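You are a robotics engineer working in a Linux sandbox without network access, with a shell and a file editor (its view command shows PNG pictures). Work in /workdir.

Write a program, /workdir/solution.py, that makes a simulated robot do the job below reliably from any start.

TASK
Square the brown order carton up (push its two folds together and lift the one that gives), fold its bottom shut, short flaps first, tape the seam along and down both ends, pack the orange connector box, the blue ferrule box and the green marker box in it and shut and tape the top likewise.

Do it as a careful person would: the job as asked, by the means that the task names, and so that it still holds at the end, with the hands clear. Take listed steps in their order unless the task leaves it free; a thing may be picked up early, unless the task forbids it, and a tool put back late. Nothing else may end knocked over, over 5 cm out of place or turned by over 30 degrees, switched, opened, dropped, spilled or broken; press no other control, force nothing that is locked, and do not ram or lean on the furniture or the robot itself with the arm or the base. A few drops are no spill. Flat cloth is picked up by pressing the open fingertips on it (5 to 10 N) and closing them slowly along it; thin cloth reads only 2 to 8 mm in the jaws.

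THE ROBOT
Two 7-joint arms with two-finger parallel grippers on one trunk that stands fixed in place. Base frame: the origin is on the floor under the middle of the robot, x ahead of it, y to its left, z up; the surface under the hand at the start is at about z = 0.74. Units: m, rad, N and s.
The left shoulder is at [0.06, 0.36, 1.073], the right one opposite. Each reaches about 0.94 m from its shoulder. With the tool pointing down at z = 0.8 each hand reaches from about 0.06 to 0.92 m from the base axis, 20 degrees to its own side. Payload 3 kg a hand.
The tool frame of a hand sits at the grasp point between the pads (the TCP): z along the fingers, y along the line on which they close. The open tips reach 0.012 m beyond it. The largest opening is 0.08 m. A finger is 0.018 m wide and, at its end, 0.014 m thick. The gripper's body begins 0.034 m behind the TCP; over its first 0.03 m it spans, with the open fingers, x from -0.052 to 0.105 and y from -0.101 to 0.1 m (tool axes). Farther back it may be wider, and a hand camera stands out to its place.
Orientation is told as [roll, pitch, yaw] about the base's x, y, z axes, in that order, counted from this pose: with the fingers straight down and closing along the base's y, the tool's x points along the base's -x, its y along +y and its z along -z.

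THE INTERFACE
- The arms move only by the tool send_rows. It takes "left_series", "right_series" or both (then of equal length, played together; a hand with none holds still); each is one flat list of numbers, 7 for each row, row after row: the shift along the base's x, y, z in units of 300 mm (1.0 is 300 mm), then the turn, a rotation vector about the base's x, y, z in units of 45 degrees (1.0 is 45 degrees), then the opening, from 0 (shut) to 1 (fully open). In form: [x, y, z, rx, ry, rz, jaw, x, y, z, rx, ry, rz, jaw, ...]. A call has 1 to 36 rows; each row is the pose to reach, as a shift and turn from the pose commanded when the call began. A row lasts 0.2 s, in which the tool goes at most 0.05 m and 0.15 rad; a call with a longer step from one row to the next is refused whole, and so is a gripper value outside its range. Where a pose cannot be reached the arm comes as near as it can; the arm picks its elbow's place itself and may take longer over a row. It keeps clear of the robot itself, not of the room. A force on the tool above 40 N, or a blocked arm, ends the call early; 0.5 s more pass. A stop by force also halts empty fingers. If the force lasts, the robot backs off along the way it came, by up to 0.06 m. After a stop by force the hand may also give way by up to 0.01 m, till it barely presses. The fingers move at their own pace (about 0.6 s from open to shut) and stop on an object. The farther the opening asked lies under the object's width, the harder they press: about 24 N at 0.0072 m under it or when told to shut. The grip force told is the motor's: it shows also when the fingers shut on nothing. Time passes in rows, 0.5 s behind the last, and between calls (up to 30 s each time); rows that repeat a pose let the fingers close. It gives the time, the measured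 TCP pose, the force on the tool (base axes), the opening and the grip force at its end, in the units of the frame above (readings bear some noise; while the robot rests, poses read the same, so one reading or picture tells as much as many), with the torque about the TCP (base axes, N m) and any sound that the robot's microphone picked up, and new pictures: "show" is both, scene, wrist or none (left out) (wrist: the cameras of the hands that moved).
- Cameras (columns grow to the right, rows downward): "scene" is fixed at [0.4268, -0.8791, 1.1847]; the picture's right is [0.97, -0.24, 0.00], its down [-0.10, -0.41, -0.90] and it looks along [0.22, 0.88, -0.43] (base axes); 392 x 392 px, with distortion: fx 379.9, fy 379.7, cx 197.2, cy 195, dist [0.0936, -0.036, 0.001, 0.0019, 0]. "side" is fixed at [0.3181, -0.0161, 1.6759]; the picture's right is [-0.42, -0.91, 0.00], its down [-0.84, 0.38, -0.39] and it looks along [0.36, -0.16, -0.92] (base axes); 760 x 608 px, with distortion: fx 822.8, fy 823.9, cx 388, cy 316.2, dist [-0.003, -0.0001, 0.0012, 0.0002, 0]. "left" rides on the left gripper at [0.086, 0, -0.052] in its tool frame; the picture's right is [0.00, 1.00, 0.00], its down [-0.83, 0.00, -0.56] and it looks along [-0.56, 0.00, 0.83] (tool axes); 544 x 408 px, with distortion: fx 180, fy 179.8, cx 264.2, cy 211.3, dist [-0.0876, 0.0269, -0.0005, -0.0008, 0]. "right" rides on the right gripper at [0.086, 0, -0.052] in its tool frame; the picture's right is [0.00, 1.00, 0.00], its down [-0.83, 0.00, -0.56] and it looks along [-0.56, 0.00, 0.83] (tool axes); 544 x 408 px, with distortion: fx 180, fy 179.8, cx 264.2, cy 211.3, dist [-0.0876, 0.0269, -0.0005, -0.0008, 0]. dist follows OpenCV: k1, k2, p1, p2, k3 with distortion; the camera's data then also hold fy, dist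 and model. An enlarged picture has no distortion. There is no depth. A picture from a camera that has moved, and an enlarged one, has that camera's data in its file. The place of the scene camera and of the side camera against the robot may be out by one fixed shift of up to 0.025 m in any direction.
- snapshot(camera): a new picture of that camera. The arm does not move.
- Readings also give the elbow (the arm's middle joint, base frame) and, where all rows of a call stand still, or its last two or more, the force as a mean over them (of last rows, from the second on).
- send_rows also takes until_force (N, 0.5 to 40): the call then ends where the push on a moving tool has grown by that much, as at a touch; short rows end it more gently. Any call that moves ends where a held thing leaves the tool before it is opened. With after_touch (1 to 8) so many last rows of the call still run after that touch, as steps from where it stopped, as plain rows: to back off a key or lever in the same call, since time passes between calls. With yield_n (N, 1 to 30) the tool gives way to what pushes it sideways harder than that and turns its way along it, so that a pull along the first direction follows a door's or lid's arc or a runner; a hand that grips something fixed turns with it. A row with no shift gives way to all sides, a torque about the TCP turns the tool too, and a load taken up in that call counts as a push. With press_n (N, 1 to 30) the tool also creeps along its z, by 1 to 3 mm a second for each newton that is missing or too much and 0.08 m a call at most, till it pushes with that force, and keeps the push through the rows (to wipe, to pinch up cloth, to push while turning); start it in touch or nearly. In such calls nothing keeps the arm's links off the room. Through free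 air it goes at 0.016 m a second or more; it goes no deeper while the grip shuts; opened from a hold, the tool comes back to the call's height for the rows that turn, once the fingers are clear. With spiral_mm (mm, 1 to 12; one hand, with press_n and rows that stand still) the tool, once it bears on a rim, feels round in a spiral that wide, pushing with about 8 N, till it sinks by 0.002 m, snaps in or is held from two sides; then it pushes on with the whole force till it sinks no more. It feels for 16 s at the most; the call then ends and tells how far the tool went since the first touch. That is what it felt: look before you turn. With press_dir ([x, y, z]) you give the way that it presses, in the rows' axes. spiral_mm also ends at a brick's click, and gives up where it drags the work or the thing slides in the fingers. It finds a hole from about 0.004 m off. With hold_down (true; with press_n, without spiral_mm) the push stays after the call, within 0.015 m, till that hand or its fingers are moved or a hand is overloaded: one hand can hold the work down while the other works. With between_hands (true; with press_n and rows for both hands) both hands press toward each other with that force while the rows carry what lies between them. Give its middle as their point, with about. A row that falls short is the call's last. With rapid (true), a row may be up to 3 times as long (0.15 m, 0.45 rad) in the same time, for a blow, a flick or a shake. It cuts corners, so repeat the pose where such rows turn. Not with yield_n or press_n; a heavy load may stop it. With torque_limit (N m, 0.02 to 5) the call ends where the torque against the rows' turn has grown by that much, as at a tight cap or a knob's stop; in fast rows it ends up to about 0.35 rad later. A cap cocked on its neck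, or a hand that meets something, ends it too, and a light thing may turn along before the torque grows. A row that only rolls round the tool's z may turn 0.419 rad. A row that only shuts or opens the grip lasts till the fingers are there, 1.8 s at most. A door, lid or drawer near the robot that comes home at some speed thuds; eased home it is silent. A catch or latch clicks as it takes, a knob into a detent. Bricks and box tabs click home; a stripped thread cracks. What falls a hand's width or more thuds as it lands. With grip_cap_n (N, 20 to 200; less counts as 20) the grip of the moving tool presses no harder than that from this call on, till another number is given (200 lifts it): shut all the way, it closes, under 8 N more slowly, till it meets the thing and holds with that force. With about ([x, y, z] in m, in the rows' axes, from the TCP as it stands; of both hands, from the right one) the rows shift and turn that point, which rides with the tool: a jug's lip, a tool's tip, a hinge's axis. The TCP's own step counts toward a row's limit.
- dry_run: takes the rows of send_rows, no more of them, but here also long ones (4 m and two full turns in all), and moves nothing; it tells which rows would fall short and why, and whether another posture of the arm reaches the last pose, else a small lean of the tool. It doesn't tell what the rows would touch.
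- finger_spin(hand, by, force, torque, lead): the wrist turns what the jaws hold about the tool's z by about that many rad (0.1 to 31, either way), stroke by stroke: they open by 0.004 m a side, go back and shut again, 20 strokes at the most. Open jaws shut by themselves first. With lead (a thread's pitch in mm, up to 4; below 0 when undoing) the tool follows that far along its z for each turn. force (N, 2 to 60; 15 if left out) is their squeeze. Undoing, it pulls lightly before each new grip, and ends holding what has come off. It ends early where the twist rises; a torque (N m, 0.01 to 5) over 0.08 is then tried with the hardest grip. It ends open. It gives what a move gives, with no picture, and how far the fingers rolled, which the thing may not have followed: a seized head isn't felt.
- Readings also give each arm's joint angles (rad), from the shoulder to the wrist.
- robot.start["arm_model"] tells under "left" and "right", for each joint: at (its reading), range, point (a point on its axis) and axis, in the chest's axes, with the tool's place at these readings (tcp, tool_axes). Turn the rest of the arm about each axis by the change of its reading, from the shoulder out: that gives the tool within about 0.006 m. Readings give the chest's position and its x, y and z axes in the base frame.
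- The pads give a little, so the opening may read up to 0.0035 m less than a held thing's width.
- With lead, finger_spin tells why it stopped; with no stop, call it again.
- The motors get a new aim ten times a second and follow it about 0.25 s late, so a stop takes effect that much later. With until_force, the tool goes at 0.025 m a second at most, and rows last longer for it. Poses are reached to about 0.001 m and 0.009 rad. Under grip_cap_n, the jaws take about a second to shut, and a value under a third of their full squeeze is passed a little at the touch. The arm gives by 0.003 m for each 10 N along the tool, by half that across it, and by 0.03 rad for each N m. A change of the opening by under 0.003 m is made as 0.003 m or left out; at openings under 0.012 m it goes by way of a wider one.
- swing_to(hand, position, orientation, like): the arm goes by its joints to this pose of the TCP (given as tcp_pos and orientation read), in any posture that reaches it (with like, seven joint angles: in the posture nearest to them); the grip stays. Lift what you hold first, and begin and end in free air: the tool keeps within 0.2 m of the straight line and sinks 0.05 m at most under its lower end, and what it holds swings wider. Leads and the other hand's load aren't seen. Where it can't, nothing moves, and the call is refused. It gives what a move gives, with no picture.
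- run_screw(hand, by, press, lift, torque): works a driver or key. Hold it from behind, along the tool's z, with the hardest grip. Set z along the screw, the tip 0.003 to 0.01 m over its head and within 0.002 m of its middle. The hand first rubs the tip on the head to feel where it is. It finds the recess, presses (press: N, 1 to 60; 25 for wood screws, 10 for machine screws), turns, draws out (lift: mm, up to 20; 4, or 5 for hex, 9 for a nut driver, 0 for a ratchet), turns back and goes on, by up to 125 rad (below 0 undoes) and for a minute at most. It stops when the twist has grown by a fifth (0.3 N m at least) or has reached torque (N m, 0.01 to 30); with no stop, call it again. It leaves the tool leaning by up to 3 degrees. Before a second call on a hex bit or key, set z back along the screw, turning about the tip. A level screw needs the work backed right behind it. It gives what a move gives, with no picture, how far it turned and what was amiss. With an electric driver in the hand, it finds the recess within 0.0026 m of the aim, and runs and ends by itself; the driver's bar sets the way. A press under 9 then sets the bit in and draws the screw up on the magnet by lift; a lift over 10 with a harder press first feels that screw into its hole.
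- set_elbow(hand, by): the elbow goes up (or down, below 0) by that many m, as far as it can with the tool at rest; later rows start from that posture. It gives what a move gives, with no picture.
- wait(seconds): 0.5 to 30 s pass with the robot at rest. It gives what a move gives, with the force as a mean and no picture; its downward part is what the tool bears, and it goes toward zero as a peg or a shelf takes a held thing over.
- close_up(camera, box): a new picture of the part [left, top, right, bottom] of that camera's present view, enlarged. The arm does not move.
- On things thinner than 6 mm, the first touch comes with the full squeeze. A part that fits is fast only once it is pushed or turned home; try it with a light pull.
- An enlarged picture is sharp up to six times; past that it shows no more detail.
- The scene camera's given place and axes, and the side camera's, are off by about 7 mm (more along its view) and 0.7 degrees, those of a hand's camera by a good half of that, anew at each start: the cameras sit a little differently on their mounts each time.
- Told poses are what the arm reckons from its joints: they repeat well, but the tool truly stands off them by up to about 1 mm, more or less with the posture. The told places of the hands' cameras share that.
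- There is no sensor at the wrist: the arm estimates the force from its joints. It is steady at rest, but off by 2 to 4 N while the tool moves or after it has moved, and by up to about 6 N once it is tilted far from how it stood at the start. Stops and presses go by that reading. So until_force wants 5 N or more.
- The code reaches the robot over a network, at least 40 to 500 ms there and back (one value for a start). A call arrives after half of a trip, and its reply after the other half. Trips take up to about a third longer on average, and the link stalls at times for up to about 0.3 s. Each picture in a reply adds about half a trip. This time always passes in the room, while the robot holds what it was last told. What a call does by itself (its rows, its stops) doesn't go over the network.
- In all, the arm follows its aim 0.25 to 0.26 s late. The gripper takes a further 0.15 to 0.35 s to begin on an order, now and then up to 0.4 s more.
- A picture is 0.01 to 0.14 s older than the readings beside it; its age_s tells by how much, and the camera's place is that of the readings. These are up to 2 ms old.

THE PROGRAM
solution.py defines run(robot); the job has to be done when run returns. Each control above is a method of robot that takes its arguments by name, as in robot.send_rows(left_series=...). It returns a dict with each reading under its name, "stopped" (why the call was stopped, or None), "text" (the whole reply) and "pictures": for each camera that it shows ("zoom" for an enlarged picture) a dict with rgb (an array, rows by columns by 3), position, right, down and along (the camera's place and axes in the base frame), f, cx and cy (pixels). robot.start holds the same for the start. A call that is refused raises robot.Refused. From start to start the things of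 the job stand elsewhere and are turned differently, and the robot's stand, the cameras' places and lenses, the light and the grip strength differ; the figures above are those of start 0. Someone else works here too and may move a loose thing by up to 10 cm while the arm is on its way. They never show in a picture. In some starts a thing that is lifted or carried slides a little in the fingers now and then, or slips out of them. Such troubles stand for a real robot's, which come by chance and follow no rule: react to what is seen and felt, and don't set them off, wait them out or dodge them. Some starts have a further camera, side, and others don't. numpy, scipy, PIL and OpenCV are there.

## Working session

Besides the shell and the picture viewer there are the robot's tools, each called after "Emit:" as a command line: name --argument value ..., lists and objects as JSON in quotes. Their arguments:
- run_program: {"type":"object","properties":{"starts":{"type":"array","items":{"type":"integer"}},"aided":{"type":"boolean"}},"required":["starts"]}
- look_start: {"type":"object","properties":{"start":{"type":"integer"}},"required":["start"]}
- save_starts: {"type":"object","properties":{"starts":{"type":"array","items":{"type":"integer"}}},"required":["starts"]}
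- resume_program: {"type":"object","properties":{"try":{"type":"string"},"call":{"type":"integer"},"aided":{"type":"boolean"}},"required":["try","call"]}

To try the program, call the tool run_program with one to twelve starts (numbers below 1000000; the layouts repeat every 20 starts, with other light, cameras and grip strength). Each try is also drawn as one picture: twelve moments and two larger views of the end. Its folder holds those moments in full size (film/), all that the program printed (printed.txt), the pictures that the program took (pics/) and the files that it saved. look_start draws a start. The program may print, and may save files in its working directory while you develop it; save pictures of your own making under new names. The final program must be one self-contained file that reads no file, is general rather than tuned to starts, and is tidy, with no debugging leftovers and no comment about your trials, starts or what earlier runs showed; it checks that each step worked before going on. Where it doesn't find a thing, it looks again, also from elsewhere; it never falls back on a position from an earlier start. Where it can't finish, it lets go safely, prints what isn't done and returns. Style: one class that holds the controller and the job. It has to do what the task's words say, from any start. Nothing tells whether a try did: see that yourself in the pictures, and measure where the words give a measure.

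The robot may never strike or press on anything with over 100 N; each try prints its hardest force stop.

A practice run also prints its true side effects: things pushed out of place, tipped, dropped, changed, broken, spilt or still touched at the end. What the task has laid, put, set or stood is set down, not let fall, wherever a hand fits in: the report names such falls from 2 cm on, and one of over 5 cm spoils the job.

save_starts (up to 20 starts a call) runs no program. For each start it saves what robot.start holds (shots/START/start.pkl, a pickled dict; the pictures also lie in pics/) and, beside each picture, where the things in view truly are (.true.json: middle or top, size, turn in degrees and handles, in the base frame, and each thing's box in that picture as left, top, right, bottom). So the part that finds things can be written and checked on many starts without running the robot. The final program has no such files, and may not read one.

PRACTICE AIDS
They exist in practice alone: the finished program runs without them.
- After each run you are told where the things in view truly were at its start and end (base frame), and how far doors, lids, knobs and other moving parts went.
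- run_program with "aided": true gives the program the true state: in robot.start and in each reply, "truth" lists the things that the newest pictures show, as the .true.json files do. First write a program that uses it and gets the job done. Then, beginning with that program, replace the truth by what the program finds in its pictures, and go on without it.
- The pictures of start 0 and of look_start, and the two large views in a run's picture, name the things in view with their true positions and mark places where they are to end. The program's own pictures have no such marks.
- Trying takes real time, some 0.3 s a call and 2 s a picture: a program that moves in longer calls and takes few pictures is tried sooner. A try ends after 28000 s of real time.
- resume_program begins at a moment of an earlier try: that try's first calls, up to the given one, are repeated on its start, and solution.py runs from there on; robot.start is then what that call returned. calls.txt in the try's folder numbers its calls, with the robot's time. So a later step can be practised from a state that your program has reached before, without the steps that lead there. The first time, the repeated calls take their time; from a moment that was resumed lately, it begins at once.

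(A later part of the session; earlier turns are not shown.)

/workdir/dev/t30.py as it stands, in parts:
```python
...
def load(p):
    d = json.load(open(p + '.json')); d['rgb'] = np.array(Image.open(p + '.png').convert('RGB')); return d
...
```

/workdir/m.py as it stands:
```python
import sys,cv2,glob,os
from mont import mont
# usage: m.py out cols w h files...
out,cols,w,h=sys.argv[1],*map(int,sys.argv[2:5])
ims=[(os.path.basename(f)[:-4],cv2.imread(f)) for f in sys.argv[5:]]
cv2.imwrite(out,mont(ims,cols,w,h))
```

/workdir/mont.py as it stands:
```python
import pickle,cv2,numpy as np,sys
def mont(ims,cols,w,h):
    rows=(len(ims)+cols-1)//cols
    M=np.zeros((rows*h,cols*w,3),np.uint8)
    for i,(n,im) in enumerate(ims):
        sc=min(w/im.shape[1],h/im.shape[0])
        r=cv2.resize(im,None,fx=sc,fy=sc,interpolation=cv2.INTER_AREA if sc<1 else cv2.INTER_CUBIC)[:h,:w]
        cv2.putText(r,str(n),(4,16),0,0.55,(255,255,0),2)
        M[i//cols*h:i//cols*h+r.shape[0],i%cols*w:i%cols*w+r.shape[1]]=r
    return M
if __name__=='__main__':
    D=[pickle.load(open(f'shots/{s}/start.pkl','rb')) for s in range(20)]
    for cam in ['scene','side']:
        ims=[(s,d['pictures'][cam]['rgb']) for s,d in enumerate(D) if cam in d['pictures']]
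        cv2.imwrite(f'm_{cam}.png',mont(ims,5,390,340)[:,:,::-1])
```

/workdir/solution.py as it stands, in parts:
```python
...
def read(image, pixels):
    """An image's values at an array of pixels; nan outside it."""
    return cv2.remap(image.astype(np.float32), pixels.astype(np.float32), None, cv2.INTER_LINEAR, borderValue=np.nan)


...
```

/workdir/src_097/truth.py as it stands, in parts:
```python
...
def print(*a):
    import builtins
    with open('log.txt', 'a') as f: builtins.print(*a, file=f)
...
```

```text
truly, parts that move: brown order carton back wall turns from 90 (shut) to 0 (open) degrees: 178 at the start, 90.2 to 178 on the way, 92.3 at the end; brown order carton back bottom flap turns from 90 (shut) to 0 (open) degrees: 0 at the start, -0.3 to 90.3 on the way, 90 at the end; brown order carton front bottom flap turns from 90 (shut) to 0 (open) degrees: 0 at the start, -0.4 to 90.3 on the way, 90 at the end; brown order carton left wall turns from 90 (shut) to 0 (open) degrees: 2 at the start, 2 to 89.8 on the way, 87.7 at the end; brown order carton left bottom flap turns from 90 (shut) to 0 (open) degrees: 0 at the start, 0 to 166.8 on the way, 89.7 at the end; brown order carton back top flap turns from 90 (shut) to 0 (open) degrees: 0 at the start, -44.4 to 90.3 on the way, 90.1 at the end; brown order carton front top flap turns from 90 (shut) to 0 (open) degrees: 0 at the start, -44.4 to 90.3 on the way, 90.1 at the end; brown order carton left top flap turns from 90 (shut) to 0 (open) degrees: 0 at the start, -42.9 to 103.8 on the way, 89.8 at the end
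The carton is packed and taped.

start 219: the program ran to its end; ended at 732 s after 291 calls; force stops 0; side effects: none; picture: runs/097_start219/film.png
truly, at the start (base frame, m): brown order carton middle [0.417, 0.032, 0.742], turned -10.0 degrees; orange connector box middle [0.404, 0.239, 0.76], turned 95.0 degrees; brown order carton inside top [0.409, -0.012, 0.823], turned -10.0 degrees; blue ferrule box middle [0.719, 0.178, 0.758], turned -4.0 degrees; green marker box middle [0.567, 0.216, 0.756], turned 36.0 degrees; brown order carton back bottom flap middle [0.559, -0.085, 0.751], turned to 0.0 degrees (shut 90.0, open 0.0); brown order carton right bottom flap middle [0.589, -0.086, 0.745], turned to -0.0 degrees (shut 90.0, open 0.0); brown order carton back wall middle [0.574, 0.005, 0.751], turned to 178.0 degrees (shut 90.0, open 0.0); blue tape gun middle [0.507, -0.33, 0.769], turned 30.0 degrees; brown order carton front bottom flap middle [0.401, -0.058, 0.742], turned to 0.0 degrees (shut 90.0, open 0.0); brown order carton back top flap middle [0.59, 0.095, 0.751], turned to 0.0 degrees (shut 90.0, open 0.0); brown order carton left bottom flap middle [0.372, -0.049, 0.748], turned to 0.0 degrees (shut 90.0, open 0.0); brown order carton left wall middle [0.387, 0.037, 0.748], turned to 2.0 degrees (shut 90.0, open 0.0); carton leaflet middle [0.871, -0.183, 0.873], turned -104.0 degrees; brown order carton front top flap middle [0.432, 0.122, 0.742], turned to 0.0 degrees (shut 90.0, open 0.0); brown order carton left top flap middle [0.402, 0.124, 0.748], turned to 0.0 degrees (shut 90.0, open 0.0)
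truly, at the end (base frame, m): brown order carton middle [0.482, 0.2, 0.792], turned 14.0 degrees; orange connector box middle [0.505, 0.115, 0.763], turned -76.0 degrees; brown order carton inside top [0.502, 0.121, 0.748], turned 14.0 degrees; blue ferrule box middle [0.571, 0.133, 0.765], turned 104.0 degrees; green marker box middle [0.429, 0.096, 0.763], turned -76.0 degrees; brown order carton left top flap middle [0.435, 0.106, 0.839], turned to 89.8 degrees (shut 90.0, open 0.0); brown order carton front top flap middle [0.492, 0.161, 0.843], turned to 90.1 degrees (shut 90.0, open 0.0); brown order carton back top flap middle [0.518, 0.082, 0.843], turned to 90.1 degrees (shut 90.0, open 0.0); brown order carton left wall middle [0.396, 0.094, 0.792], turned to 87.6 degrees (shut 90.0, open 0.0); brown order carton back wall middle [0.528, 0.043, 0.792], turned to 92.4 degrees (shut 90.0, open 0.0); brown order carton left bottom flap middle [0.435, 0.106, 0.745], turned to 89.7 degrees (shut 90.0, open 0.0); brown order carton front bottom flap middle [0.492, 0.161, 0.742], turned to 90.0 degrees (shut 90.0, open 0.0); brown order carton back bottom flap middle [0.518, 0.083, 0.742], turned to 90.0 degrees (shut 90.0, open 0.0); blue tape gun middle [0.512, -0.33, 0.769], turned 30.0 degrees
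truly, parts that move: brown order carton back bottom flap turns from 90 (shut) to 0 (open) degrees: 0 at the start, -1 to 90.3 on the way, 90 at the end; brown order carton right bottom flap turns from 90 (shut) to 0 (open) degrees: -0 at the start, -0.1 to 168 on the way, 89.7 at the end; brown order carton back wall turns from 90 (shut) to 0 (open) degrees: 178 at the start, 90.2 to 178 on the way, 92.4 at the end; brown order carton front bottom flap turns from 90 (shut) to 0 (open) degrees: 0 at the start, -0.9 to 90.3 on the way, 90 at the end; brown order carton back top flap turns from 90 (shut) to 0 (open) degrees: 0 at the start, -43.9 to 90.3 on the way, 90.1 at the end; brown order carton left bottom flap turns from 90 (shut) to 0 (open) degrees: 0 at the start, 0 to 166.1 on the way, 89.7 at the end; brown order carton left wall turns from 90 (shut) to 0 (open) degrees: 2 at the start, 2 to 89.8 on the way, 87.6 at the end; brown order carton front top flap turns from 90 (shut) to 0 (open) degrees: 0 at the start, -44.1 to 90.3 on the way, 90.1 at the end
The carton is packed and taped.
```

```bash
cd /workdir && cat dev/allstrips.py dev/guns.py && python dev/allstrips.py runs/097_start* ; python dev/guns.py runs/097_start*; for d in runs/097_start*; do echo $d; cat $d/printed.txt; done; cmp solution.py src_097/solution_clean.py && echo same
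```

```text
import sys, glob, cv2, json, numpy as np
rows = []
for d in sys.argv[1:]:
    fs = sorted(glob.glob(d + '/pics/*_right.png'), key=lambda p: int(p.split('/')[-1].split('_')[0])); row = []; held = 0
    for f in fs:
        j = json.load(open(f[:-3] + 'json')); x, y, z = j['position']
        if 0.24 < x < 0.31 and -0.09 < y < -0.01 and abs(j['along'][0] - 0.70) < 0.04 and int(f.split('/')[-1][:3]) > 60:
            im = cv2.resize(cv2.imread(f)[80:300, 280:500], (200, 200), interpolation=cv2.INTER_AREA)
            cv2.putText(im, d[-3:] + ':' + f.split('/')[-1][:3], (4, 14), 0, 0.45, (255, 255, 0), 1); row.append(im)
    print(d, len(row)); rows.append(row)
flat = [im for r in rows for im in r]
while len(flat) % 8: flat.append(flat[0] * 0)
cv2.imwrite('v.png', np.vstack([np.hstack(flat[i:i + 8]) for i in range(0, len(flat), 8)]))
import sys, glob; sys.path.insert(0, 'dev')
from t30 import *
# every view of the right hand straight down over the gun: where the gun lay
for d in sys.argv[1:]:
    fs = sorted(glob.glob(d + '/pics/*_right.png'), key=lambda p: int(p.split('/')[-1].split('_')[0])); seq = []
    for f in fs[3:]:
        j = json.load(open(f[:-3] + 'json')); x, y, z = j['position']
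        if abs(j['along'][2] + 0.826) < 0.02 and 0.96 < z < 1.15 and y < -0.1:
            v = make_view(load(f[:-4]), np.zeros(6), 0.22); c = np.array(j['position']) + np.array(j['along']) * 0.2
            r = {lie: locate([v], gun_model(lie), c, 0.25) for lie in GUN_LIES}; lie = max(r, key=lambda k: r[k][1]); p = r[lie][0]
            if r[lie][1] > 0.5 and (not seq or np.hypot(*(p - seq[-1][2])[:2]) > 0.025 or f == fs[-1]): seq.append((f.split('/')[-1][:3], lie, p))
            if r[lie][1] > 0.5: last = p, lie
    print(d[-3:], 'end-first %.0f mm %.0f deg %s |' % (np.hypot(*(last[0] - seq[0][2])[:2]) * 1000, wrap(last[0][2] - seq[0][2][2]), last[1]), ' '.join('%s:%s(%.2f,%.2f)' % (n, l[:9], *p[:2]) for n, l, p in seq))
runs/097_start206 4
runs/097_start207 4
runs/097_start208 5
runs/097_start211 4
runs/097_start212 4
runs/097_start213 4
runs/097_start214 4
runs/097_start215 4
runs/097_start216 4
runs/097_start217 4
runs/097_start218 4
runs/097_start219 4
206 end-first 3 mm -0 deg right face | 094:right fac(0.59,-0.38)
207 end-first 5 mm 0 deg right face | 105:right fac(0.64,-0.52)
208 end-first 2 mm -1 deg right face | 095:right fac(0.61,-0.54) 268:right fac(0.54,-0.41) 281:right fac(0.61,-0.54)
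211 end-first 5 mm 0 deg right face | 096:right fac(0.61,-0.59)
212 end-first 6 mm 0 deg right face | 105:right fac(0.56,-0.50)
213 end-first 5 mm -0 deg right face | 097:right fac(0.50,-0.42)
214 end-first 5 mm 0 deg right face | 098:right fac(0.58,-0.56)
215 end-first 4 mm 0 deg right face | 095:right fac(0.52,-0.46)
216 end-first 4 mm 0 deg right face | 103:right fac(0.43,-0.61)
217 end-first 0 mm 0 deg right face | 099:right fac(0.45,-0.49) 360:right fac(0.39,-0.03) 382:right fac(0.45,-0.49)
218 end-first 2 mm 1 deg right face | 104:right fac(0.53,-0.61)
219 end-first 6 mm 0 deg right face | 103:right fac(0.51,-0.33)
runs/097_start206
The carton is packed and taped.
runs/097_start207
The carton is packed and taped.
runs/097_start208
The carton is packed and taped.
runs/097_start211
The carton is packed and taped.
runs/097_start212
The carton is packed and taped.
runs/097_start213
The carton is packed and taped.
runs/097_start214
The carton is packed and taped.
runs/097_start215
The carton is packed and taped.
runs/097_start216
The carton is packed and taped.
runs/097_start217
The carton is packed and taped.
runs/097_start218
The carton is packed and taped.
runs/097_start219
The carton is packed and taped.
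same
```

View /workdir/v.png

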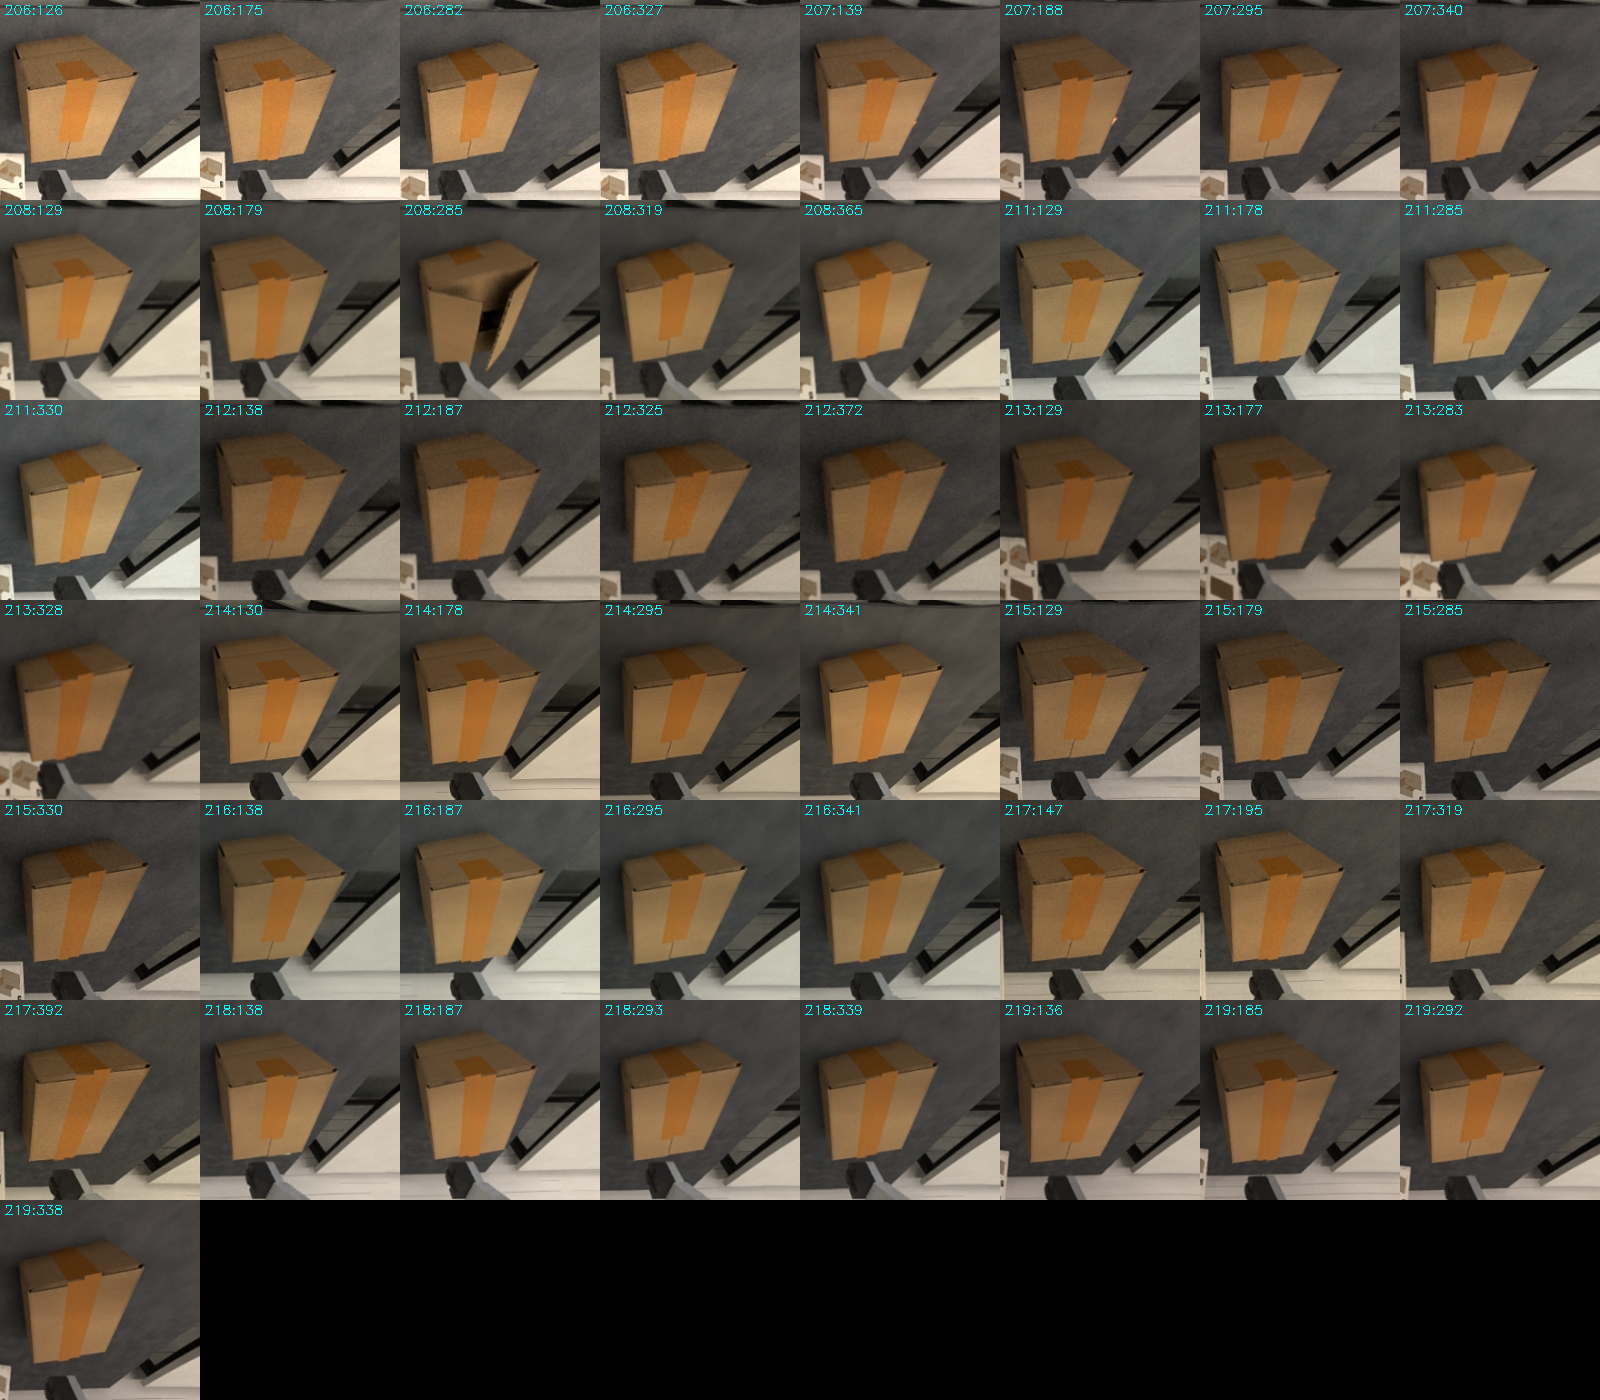

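```bash
cd /workdir && ls runs/097_start208; ls runs/097_start208/film; for s in 208 214 216; do echo == $s; grep -v -E "^[0-9]+ [0-9.]+ s (send_rows|snapshot|set_elbow|swing_to|wait|dry_run|close_up)$" runs/097_start$s/calls.txt | head; done; for d in runs/097_start*; do echo $d $(ls $d/pics | grep -c png); done
```

```text
calls.txt
film
film.png
pics
printed.txt
solution.py
00_0s.png
01_25s.png
02_63s.png
03_89s.png
04_117s.png
05_161s.png
06_237s.png
07_303s.png
08_384s.png
09_485s.png
10_671s.png
11_761s.png
== 208
== 214
== 216
runs/097_start206 84
runs/097_start207 87
runs/097_start208 92
runs/097_start211 84
runs/097_start212 96
runs/097_start213 84
runs/097_start214 86
runs/097_start215 84
runs/097_start216 87
runs/097_start217 102
runs/097_start218 87
runs/097_start219 86
```

```bash
cd /workdir && python - <<'E'
import glob, json, cv2, numpy as np
def seq(s):
    out=[]
    for f in sorted(glob.glob(f'runs/097_start{s}/pics/*.png'), key=lambda p:int(p.split('/')[-1].split('_')[0])):
        j=json.load(open(f[:-3]+'json')); out.append((f.split('/')[-1][:-4], np.round(j['position'],2).tolist()))
    return out
for s in (206,212,214,216):
    print(s, ' '.join('%s%s'%(n,p if 'left' in n and 185<int(n[:3])<300 else '') for n,p in seq(s)).replace('_left','L').replace('_right','R'))
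    print()
E
python m.py v2.png 6 270 200 $(ls runs/097_start214/pics/*_left.png | awk -F/ '{n=substr($NF,1,3)+0; if(n>195&&n<262)print}') $(ls runs/097_start212/pics/*_left.png | awk -F/ '{n=substr($NF,1,3)+0; if(n>205&&n<290)print}')
```

```text
206 000_scene 000L 000R 000_side 002L 003R 006L 007R 009L 013L 018L 022L 027L 031L 037L 038R 043L 044R 054L 055R 065L 066R 074L 075R 080L 081R 086L 087R 094R 098R 101R 103R 120R 125L 126R 132L 133R 138L 139R 145R 149R 152R 154R 169R 174L 175R 187L[0.32, 0.28, 1.11] 188R 192L[0.32, 0.28, 1.11] 193R 199L[0.32, 0.28, 1.11] 200R 203L[0.64, 0.41, 0.92] 206L[0.63, 0.39, 0.84] 212L[0.8, 0.41, 0.92] 215L[0.8, 0.39, 0.85] 220L[0.72, 0.41, 0.92] 224L[0.72, 0.39, 0.85] 228L[0.32, 0.28, 1.11] 229R 235L[0.32, 0.28, 1.11] 236R 243L[0.31, 0.28, 1.11] 244R 247L[0.35, 0.29, 1.11] 248R 254R 258R 260R 262R 277R 281L[0.27, 0.29, 1.05] 282R 286L[0.35, 0.29, 1.05] 287R 293L[0.36, 0.29, 1.05] 294R 299R 303R 305R 308R 322R 326L 327R

212 000_scene 000L 000R 000_side 002L 003R 006L 007R 009L 013L 018L 022L 027L 031L 036L 038L 042L 049L 050R 054L 055R 066L 067R 077L 078R 086L 087R 092L 093R 098L 099R 105R 110R 112R 115R 131R 137L 138R 143L 144R 150L 151R 157R 161R 163R 166R 181R 186L[0.27, 0.29, 1.13] 187R 199L[0.32, 0.28, 1.11] 200R 203L[0.32, 0.28, 1.11] 204R 210L[0.32, 0.28, 1.11] 211R 214L[0.8, 0.41, 0.92] 217L[0.8, 0.39, 0.84] 222L[0.76, 0.37, 1.11] 225L[0.8, 0.41, 0.92] 228L[0.8, 0.39, 0.84] 234L[0.72, 0.41, 0.92] 237L[0.72, 0.4, 0.85] 240L[0.72, 0.41, 0.92] 242L[0.8, 0.47, 0.92] 245L[0.8, 0.46, 0.85] 249L[0.8, 0.46, 1.11] 252L[0.8, 0.47, 0.92] 256L[0.8, 0.45, 0.85] 261L[0.64, 0.41, 0.92] 264L[0.64, 0.39, 0.85] 270L[0.32, 0.28, 1.11] 271R 276L[0.32, 0.28, 1.11] 277R 284L[0.32, 0.28, 1.11] 285R 289L[0.36, 0.29, 1.11] 290R 295R 299R 301R 305R 319R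 324L 325R 331L 332R 337L 338R 343R 348R 350R 353R 367R 371L 372R

214 000_scene 000L 000R 000_side 002L 003R 006L 007R 010L 013L 019L 023L 028L 032L 040L 041R 045L 046R 058L 059R 069L 070R 078L 079R 084L 085R 090L 091R 098R 102R 105R 107R 123R 129L 130R 135L 136R 141L 142R 148R 152R 155R 157R 172R 177L 178R 190L[0.32, 0.28, 1.11] 191R 194L[0.32, 0.28, 1.11] 195R 201L[0.32, 0.28, 1.11] 202R 205L[0.8, 0.41, 0.92] 209L[0.8, 0.4, 0.84] 214L[0.64, 0.41, 0.92] 219L[0.64, 0.41, 0.92] 221L[0.58, 0.38, 0.92] 225L[0.58, 0.36, 0.85] 230L[0.72, 0.41, 0.92] 233L[0.72, 0.39, 0.85] 241L[0.32, 0.28, 1.11] 242R 247L[0.32, 0.25, 1.11] 248R 254L[0.32, 0.26, 1.11] 255R 259L[0.36, 0.29, 1.11] 260R 265R 270R 272R 274R 288R 294L[0.28, 0.29, 1.05] 295R 299L[0.36, 0.29, 1.05] 300R 305L 306R 312R 316R 318R 321R 335R 340L 341R

216 000_scene 000L 000R 000_side 002L 003R 006L 007R 009L 013L 018L 022L 025L 027L 031L 036L 040L 046L 047R 051L 052R 064L 065R 075L 076R 084L 085R 090L 091R 096L 097R 103R 108R 111R 114R 131R 137L 138R 143L 144R 149L 150R 155R 160R 162R 165R 181R 186L[0.27, 0.29, 1.13] 187R 199L[0.32, 0.28, 1.11] 200R 203L[0.32, 0.28, 1.11] 204R 210L[0.32, 0.28, 1.11] 211R 214L[0.72, 0.41, 0.92] 217L[0.72, 0.39, 0.84] 223L[0.8, 0.41, 0.92] 226L[0.8, 0.39, 0.85] 232L[0.64, 0.41, 0.92] 235L[0.64, 0.39, 0.85] 239L[0.32, 0.28, 1.11] 240R 246L[0.32, 0.28, 1.11] 247R 254L[0.32, 0.28, 1.11] 255R 260L[0.35, 0.29, 1.11] 261R 267R 271R 273R 275R 290R 294L[0.27, 0.29, 1.05] 295R 299L[0.35, 0.29, 1.05] 300R 306L 307R 312R 316R 318R 322R 336R 340L 341R
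```

```bash
cd /workdir && P=runs/097_start; python m.py v2.png 4 400 300 ${P}212/pics/{217,222,228,237,240,245,249,270}_left.png ${P}214/pics/{214,219,221,233,241}_left.png ${P}208/pics/268_right.png ${P}217/pics/360_right.png ${P}216/pics/025_left.png; python - <<'E'
# call durations, to see where calls ended early
for s,lo,hi in ((214,186,204),(212,186,232),(216,8,40),(208,218,240)):
    L=[l.split() for l in open(f'/workdir/runs/097_start{s}/calls.txt')]
    print(s,' '.join('%s:%s%s'%(l[0],l[1],'' if l[3]=='send_rows' else '('+l[3][:4]+')') for l in L if l[0].isdigit() and lo<=int(l[0])<=hi))
E
head -5 runs/097_start214/calls.txt
```

```text
214 186:484.9(snap) 187:487.1 188:494.8 189:495.8 190:499.1 191:499.4(snap) 192:501.6 193:503.7 194:504.1(snap) 195:506.2 196:511.3 197:512.7 198:516.8 199:520.7 200:522.7(swin) 201:523.2(snap) 202:523.7(snap) 203:532.1 204:535.5
212 186:429.2 187:429.3(snap) 188:430.7 189:432.5 190:432.6(snap) 191:434.6 192:442.3 193:443.1 194:445.5 195:445.6(snap) 196:447.6 197:449.4 198:449.5(snap) 199:451.7 200:453.1 201:453.2(snap) 202:454.8 203:454.9(snap) 204:456.2 205:458.7 206:458.8(snap) 207:460.9 208:462.5 209:463.7 210:463.8(snap) 211:464.6 212:466.8 213:466.9(snap) 214:468.1 215:469.9 216:470.0(snap) 217:471.7 218:479.9 219:480.7 220:483.5 221:483.5(snap) 222:484.8 223:486.6 224:486.7(snap) 225:488.4 226:495.6 227:499.2 228:501.7(swin) 229:501.8(snap) 230:501.9(snap) 231:510.0 232:512.3
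216 8:10.0(snap) 9:11.6 10:13.8 11:14.0(snap) 12:15.6 13:20.6 14:23.7 15:23.9(snap) 16:25.0 17:27.2 18:27.3(snap) 19:28.8 20:30.3 21:30.5(snap) 22:31.8 23:31.9(snap) 24:33.1 25:35.2 26:35.4(snap) 27:37.2 28:42.0 29:45.0 30:45.2(snap) 31:46.8 32:49.0 33:49.1(snap) 34:51.0 35:55.3 36:58.1 37:59.8(swin) 38:59.9(snap) 39:60.1(snap) 40:66.9
208 218:523.1 219:525.9 220:527.5 221:527.6(snap) 222:531.7 223:536.9 224:537.7 225:539.6(swin) 226:539.7(snap) 227:542.5 228:542.6(snap) 229:544.3 230:544.4(snap) 231:546.5 232:549.3 233:551.0 234:552.0 235:554.3 236:556.0 237:558.2 238:560.0 239:560.0(snap) 240:563.3
1 1.9 s send_rows
2 2.2 s snapshot
3 2.8 s snapshot
4 6.0 s send_rows
5 6.4 s snapshot
```

View /workdir/v2.png

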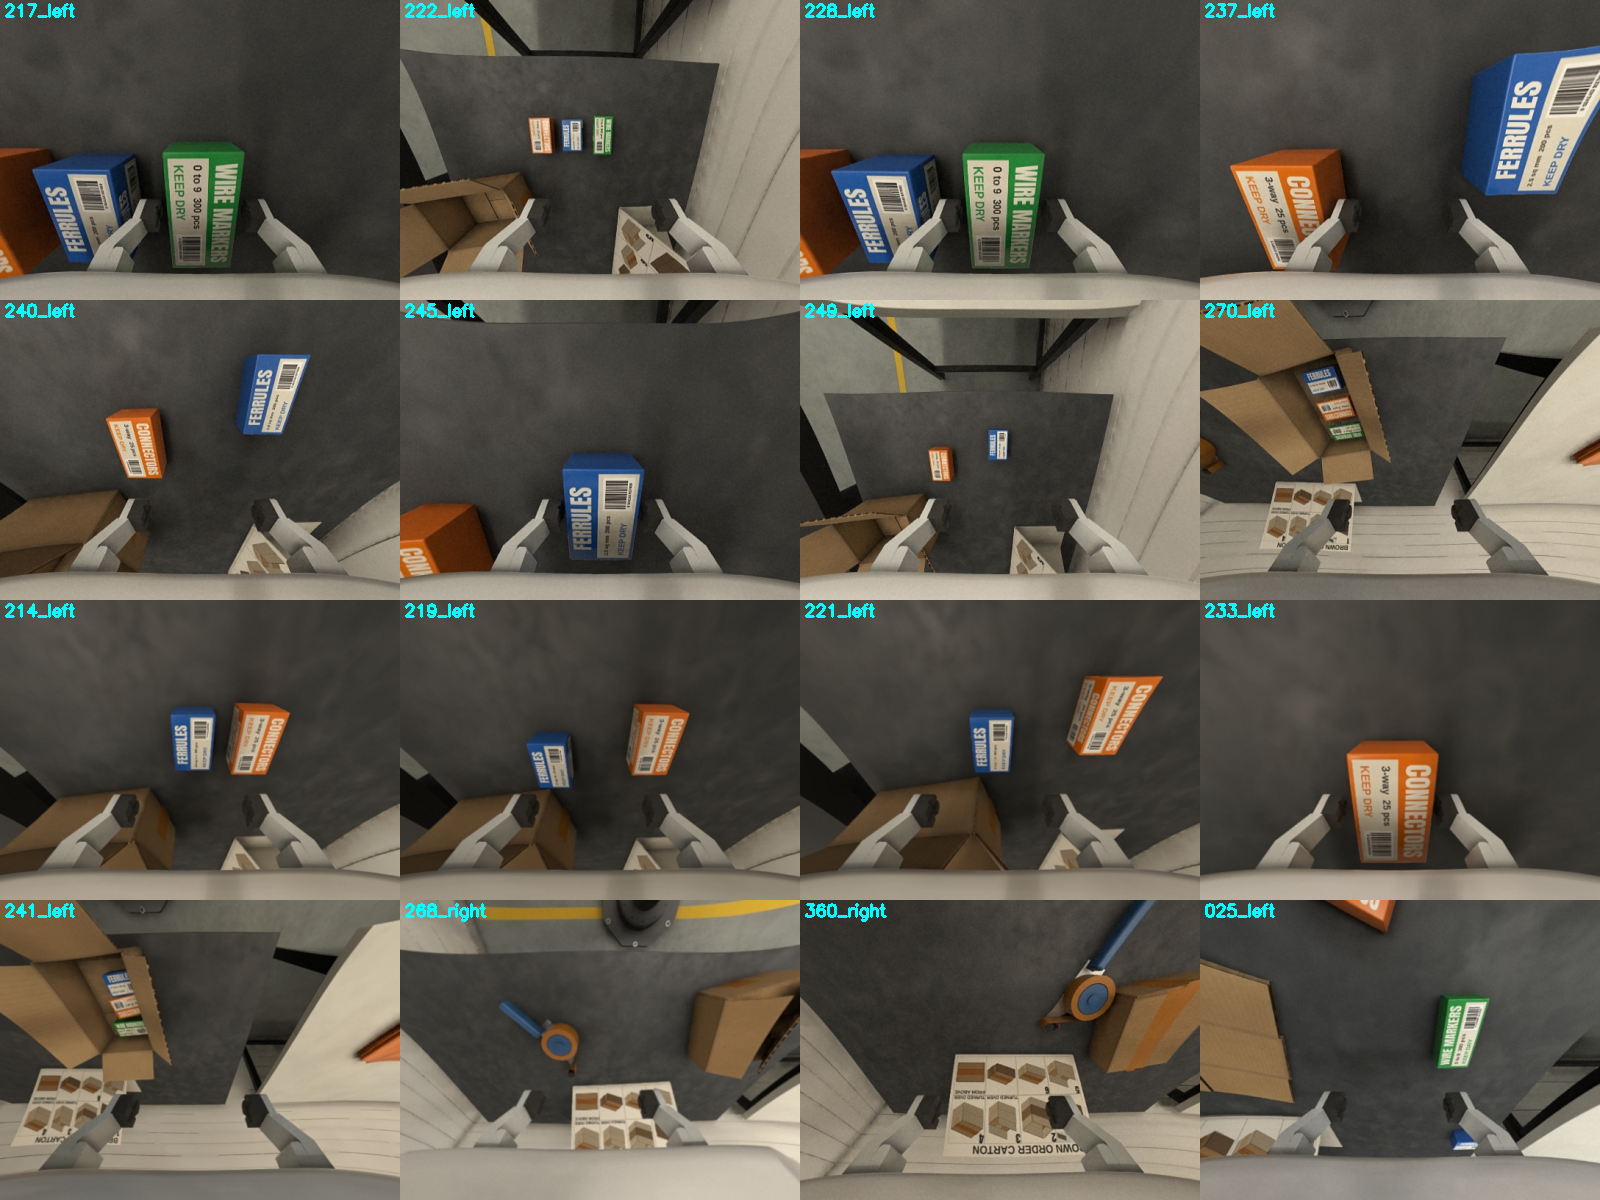

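```bash
cd /workdir && python - <<'E'
import glob, cv2, numpy as np
ims=[]
for d in sorted(glob.glob('runs/097_start*')):
    f=sorted(glob.glob(d+'/film/*.png'))[-1]
    im=cv2.imread(f); h,w=im.shape[:2]; im=cv2.resize(im,(int(w*330/h),330),interpolation=cv2.INTER_AREA)
    c=np.zeros((330,410,3),np.uint8); c[:,:min(410,im.shape[1])]=im[:,:410]
    cv2.putText(c,d[-3:],(4,16),0,0.6,(255,255,0),2); ims.append(c)
cv2.imwrite('v2.png',np.vstack([np.hstack(ims[i:i+4]) for i in range(0,12,4)]))
import json
for n in ('201_left','241_left','247_left'):
    print(n, np.round(json.load(open('runs/097_start214/pics/%s.json'%n))['position'],3))
E
echo ---; grep -n -i -E "start [0-9]|trial|debug|todo|earlier run|truth|pickle|imwrite|\.save\(|json|^class |^def run|print\(" solution.py; sed -n 1,25p solution.py; python3 - <<'E'
import ast,re
src=open('/workdir/solution.py').read(); t=ast.parse(src)
names=[n.name for n in ast.walk(t) if isinstance(n,ast.FunctionDef)]+[x.id for n in t.body if isinstance(n,ast.Assign) for tg in n.targets for x in ast.walk(tg) if isinstance(x,ast.Name)]
print('unused:',[n for n in names if len(re.findall(r'\b%s\b'%n,src))<2])
E
cmp solution.py runs/097_start219/solution.py && echo "identical to the file that was tried"
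```

```text
201_left [0.32  0.28  1.114]
241_left [0.321 0.28  1.113]
247_left [0.319 0.255 1.114]
---
357:class CartonPacker:
936:            print('the %s slipped out of the fingers into the carton' % name)
1211:                print('Stopped: %s. Not done: %s.' % (trouble, ', '.join(name for name, _ in steps[index:])))
1213:        print('The carton is packed and taped.')
1216:def run(robot):
"""Squares a folding carton up, tapes its bottom, packs three boxes into it and tapes its top.

Everything is found in the pictures of the two hand cameras, by fitting shape models to them.
Lengths are in metres and angles in degrees, in the robot's base frame.
"""
import re
from contextlib import contextmanager, suppress
from functools import partial
from itertools import product

import cv2
import numpy as np
from scipy.ndimage import binary_closing
from scipy.spatial.transform import Rotation
from scipy.stats import theilslopes

HANDS = ('left', 'right')
X, Y, Z = np.eye(3)
TABLE = 0.74
FAST, BRISK, EASY, SLOW, CREEP = 0.048, 0.03, 0.016, 0.009, 0.005    # way of the tool in one row
ROW_TURN = 0.145                                                     # turn in one row (rad)
OPENING = 0.08

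# The carton, from its middle to the middle of its walls' board.
HALF_LONG, HALF_SHORT, FLAP, BOARD = 0.112, 0.082, 0.08, 0.004
unused: ['__init__']
identical to the file that was tried
```

View /workdir/v2.png

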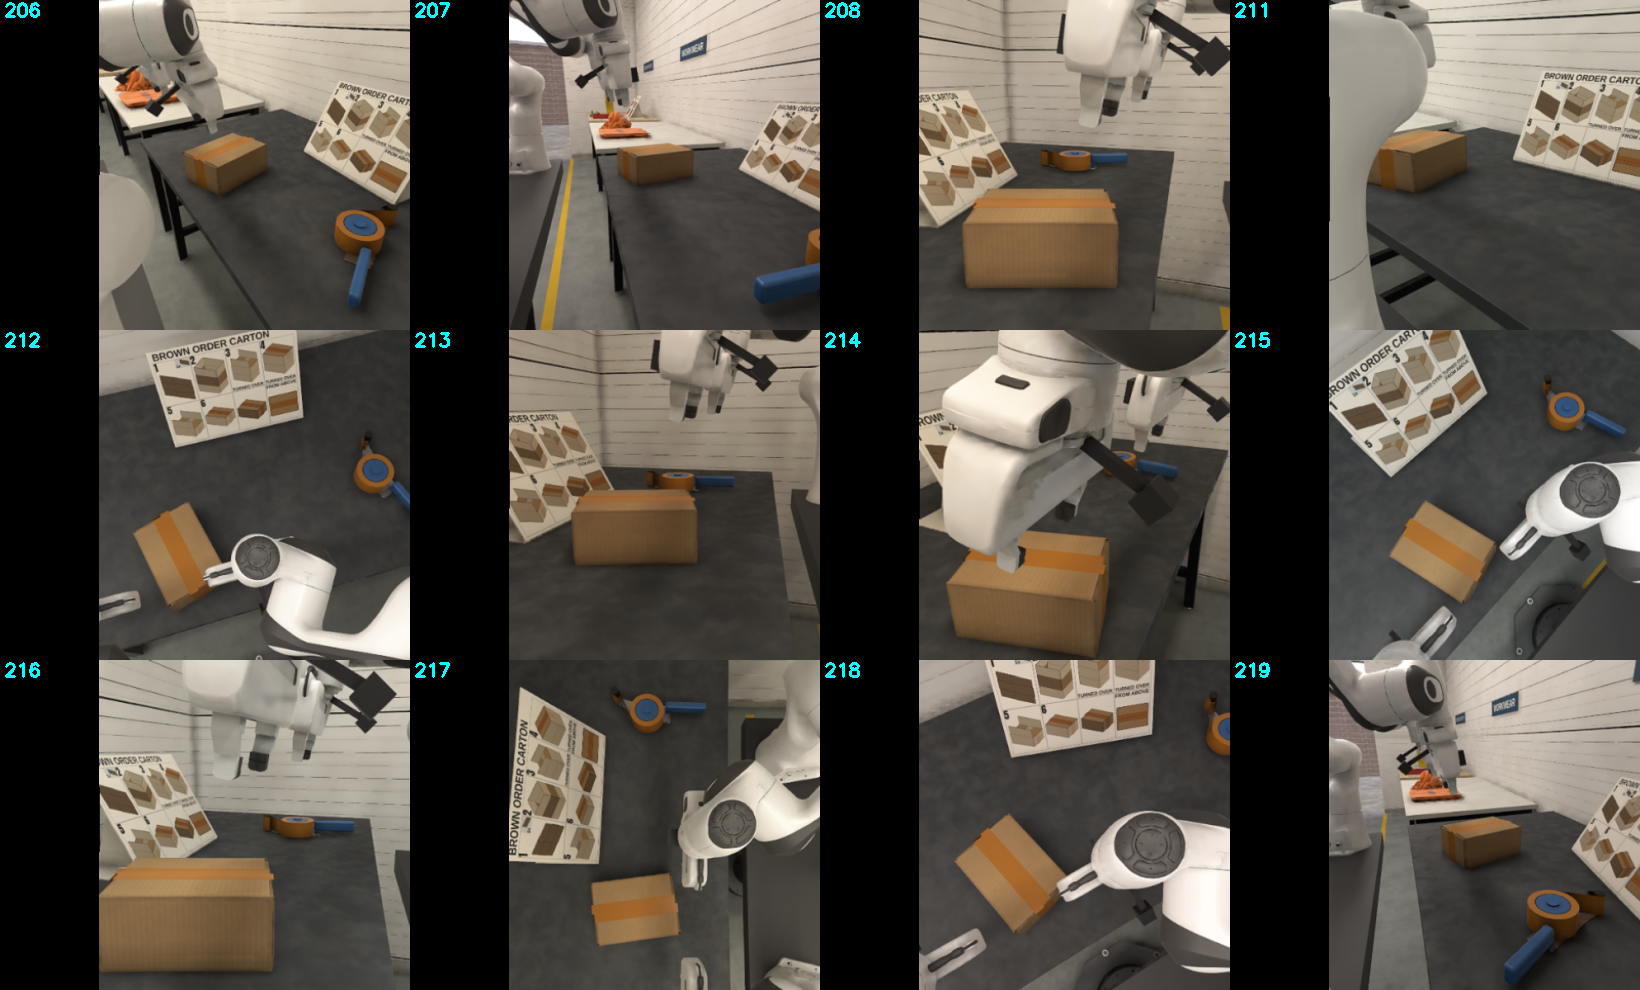

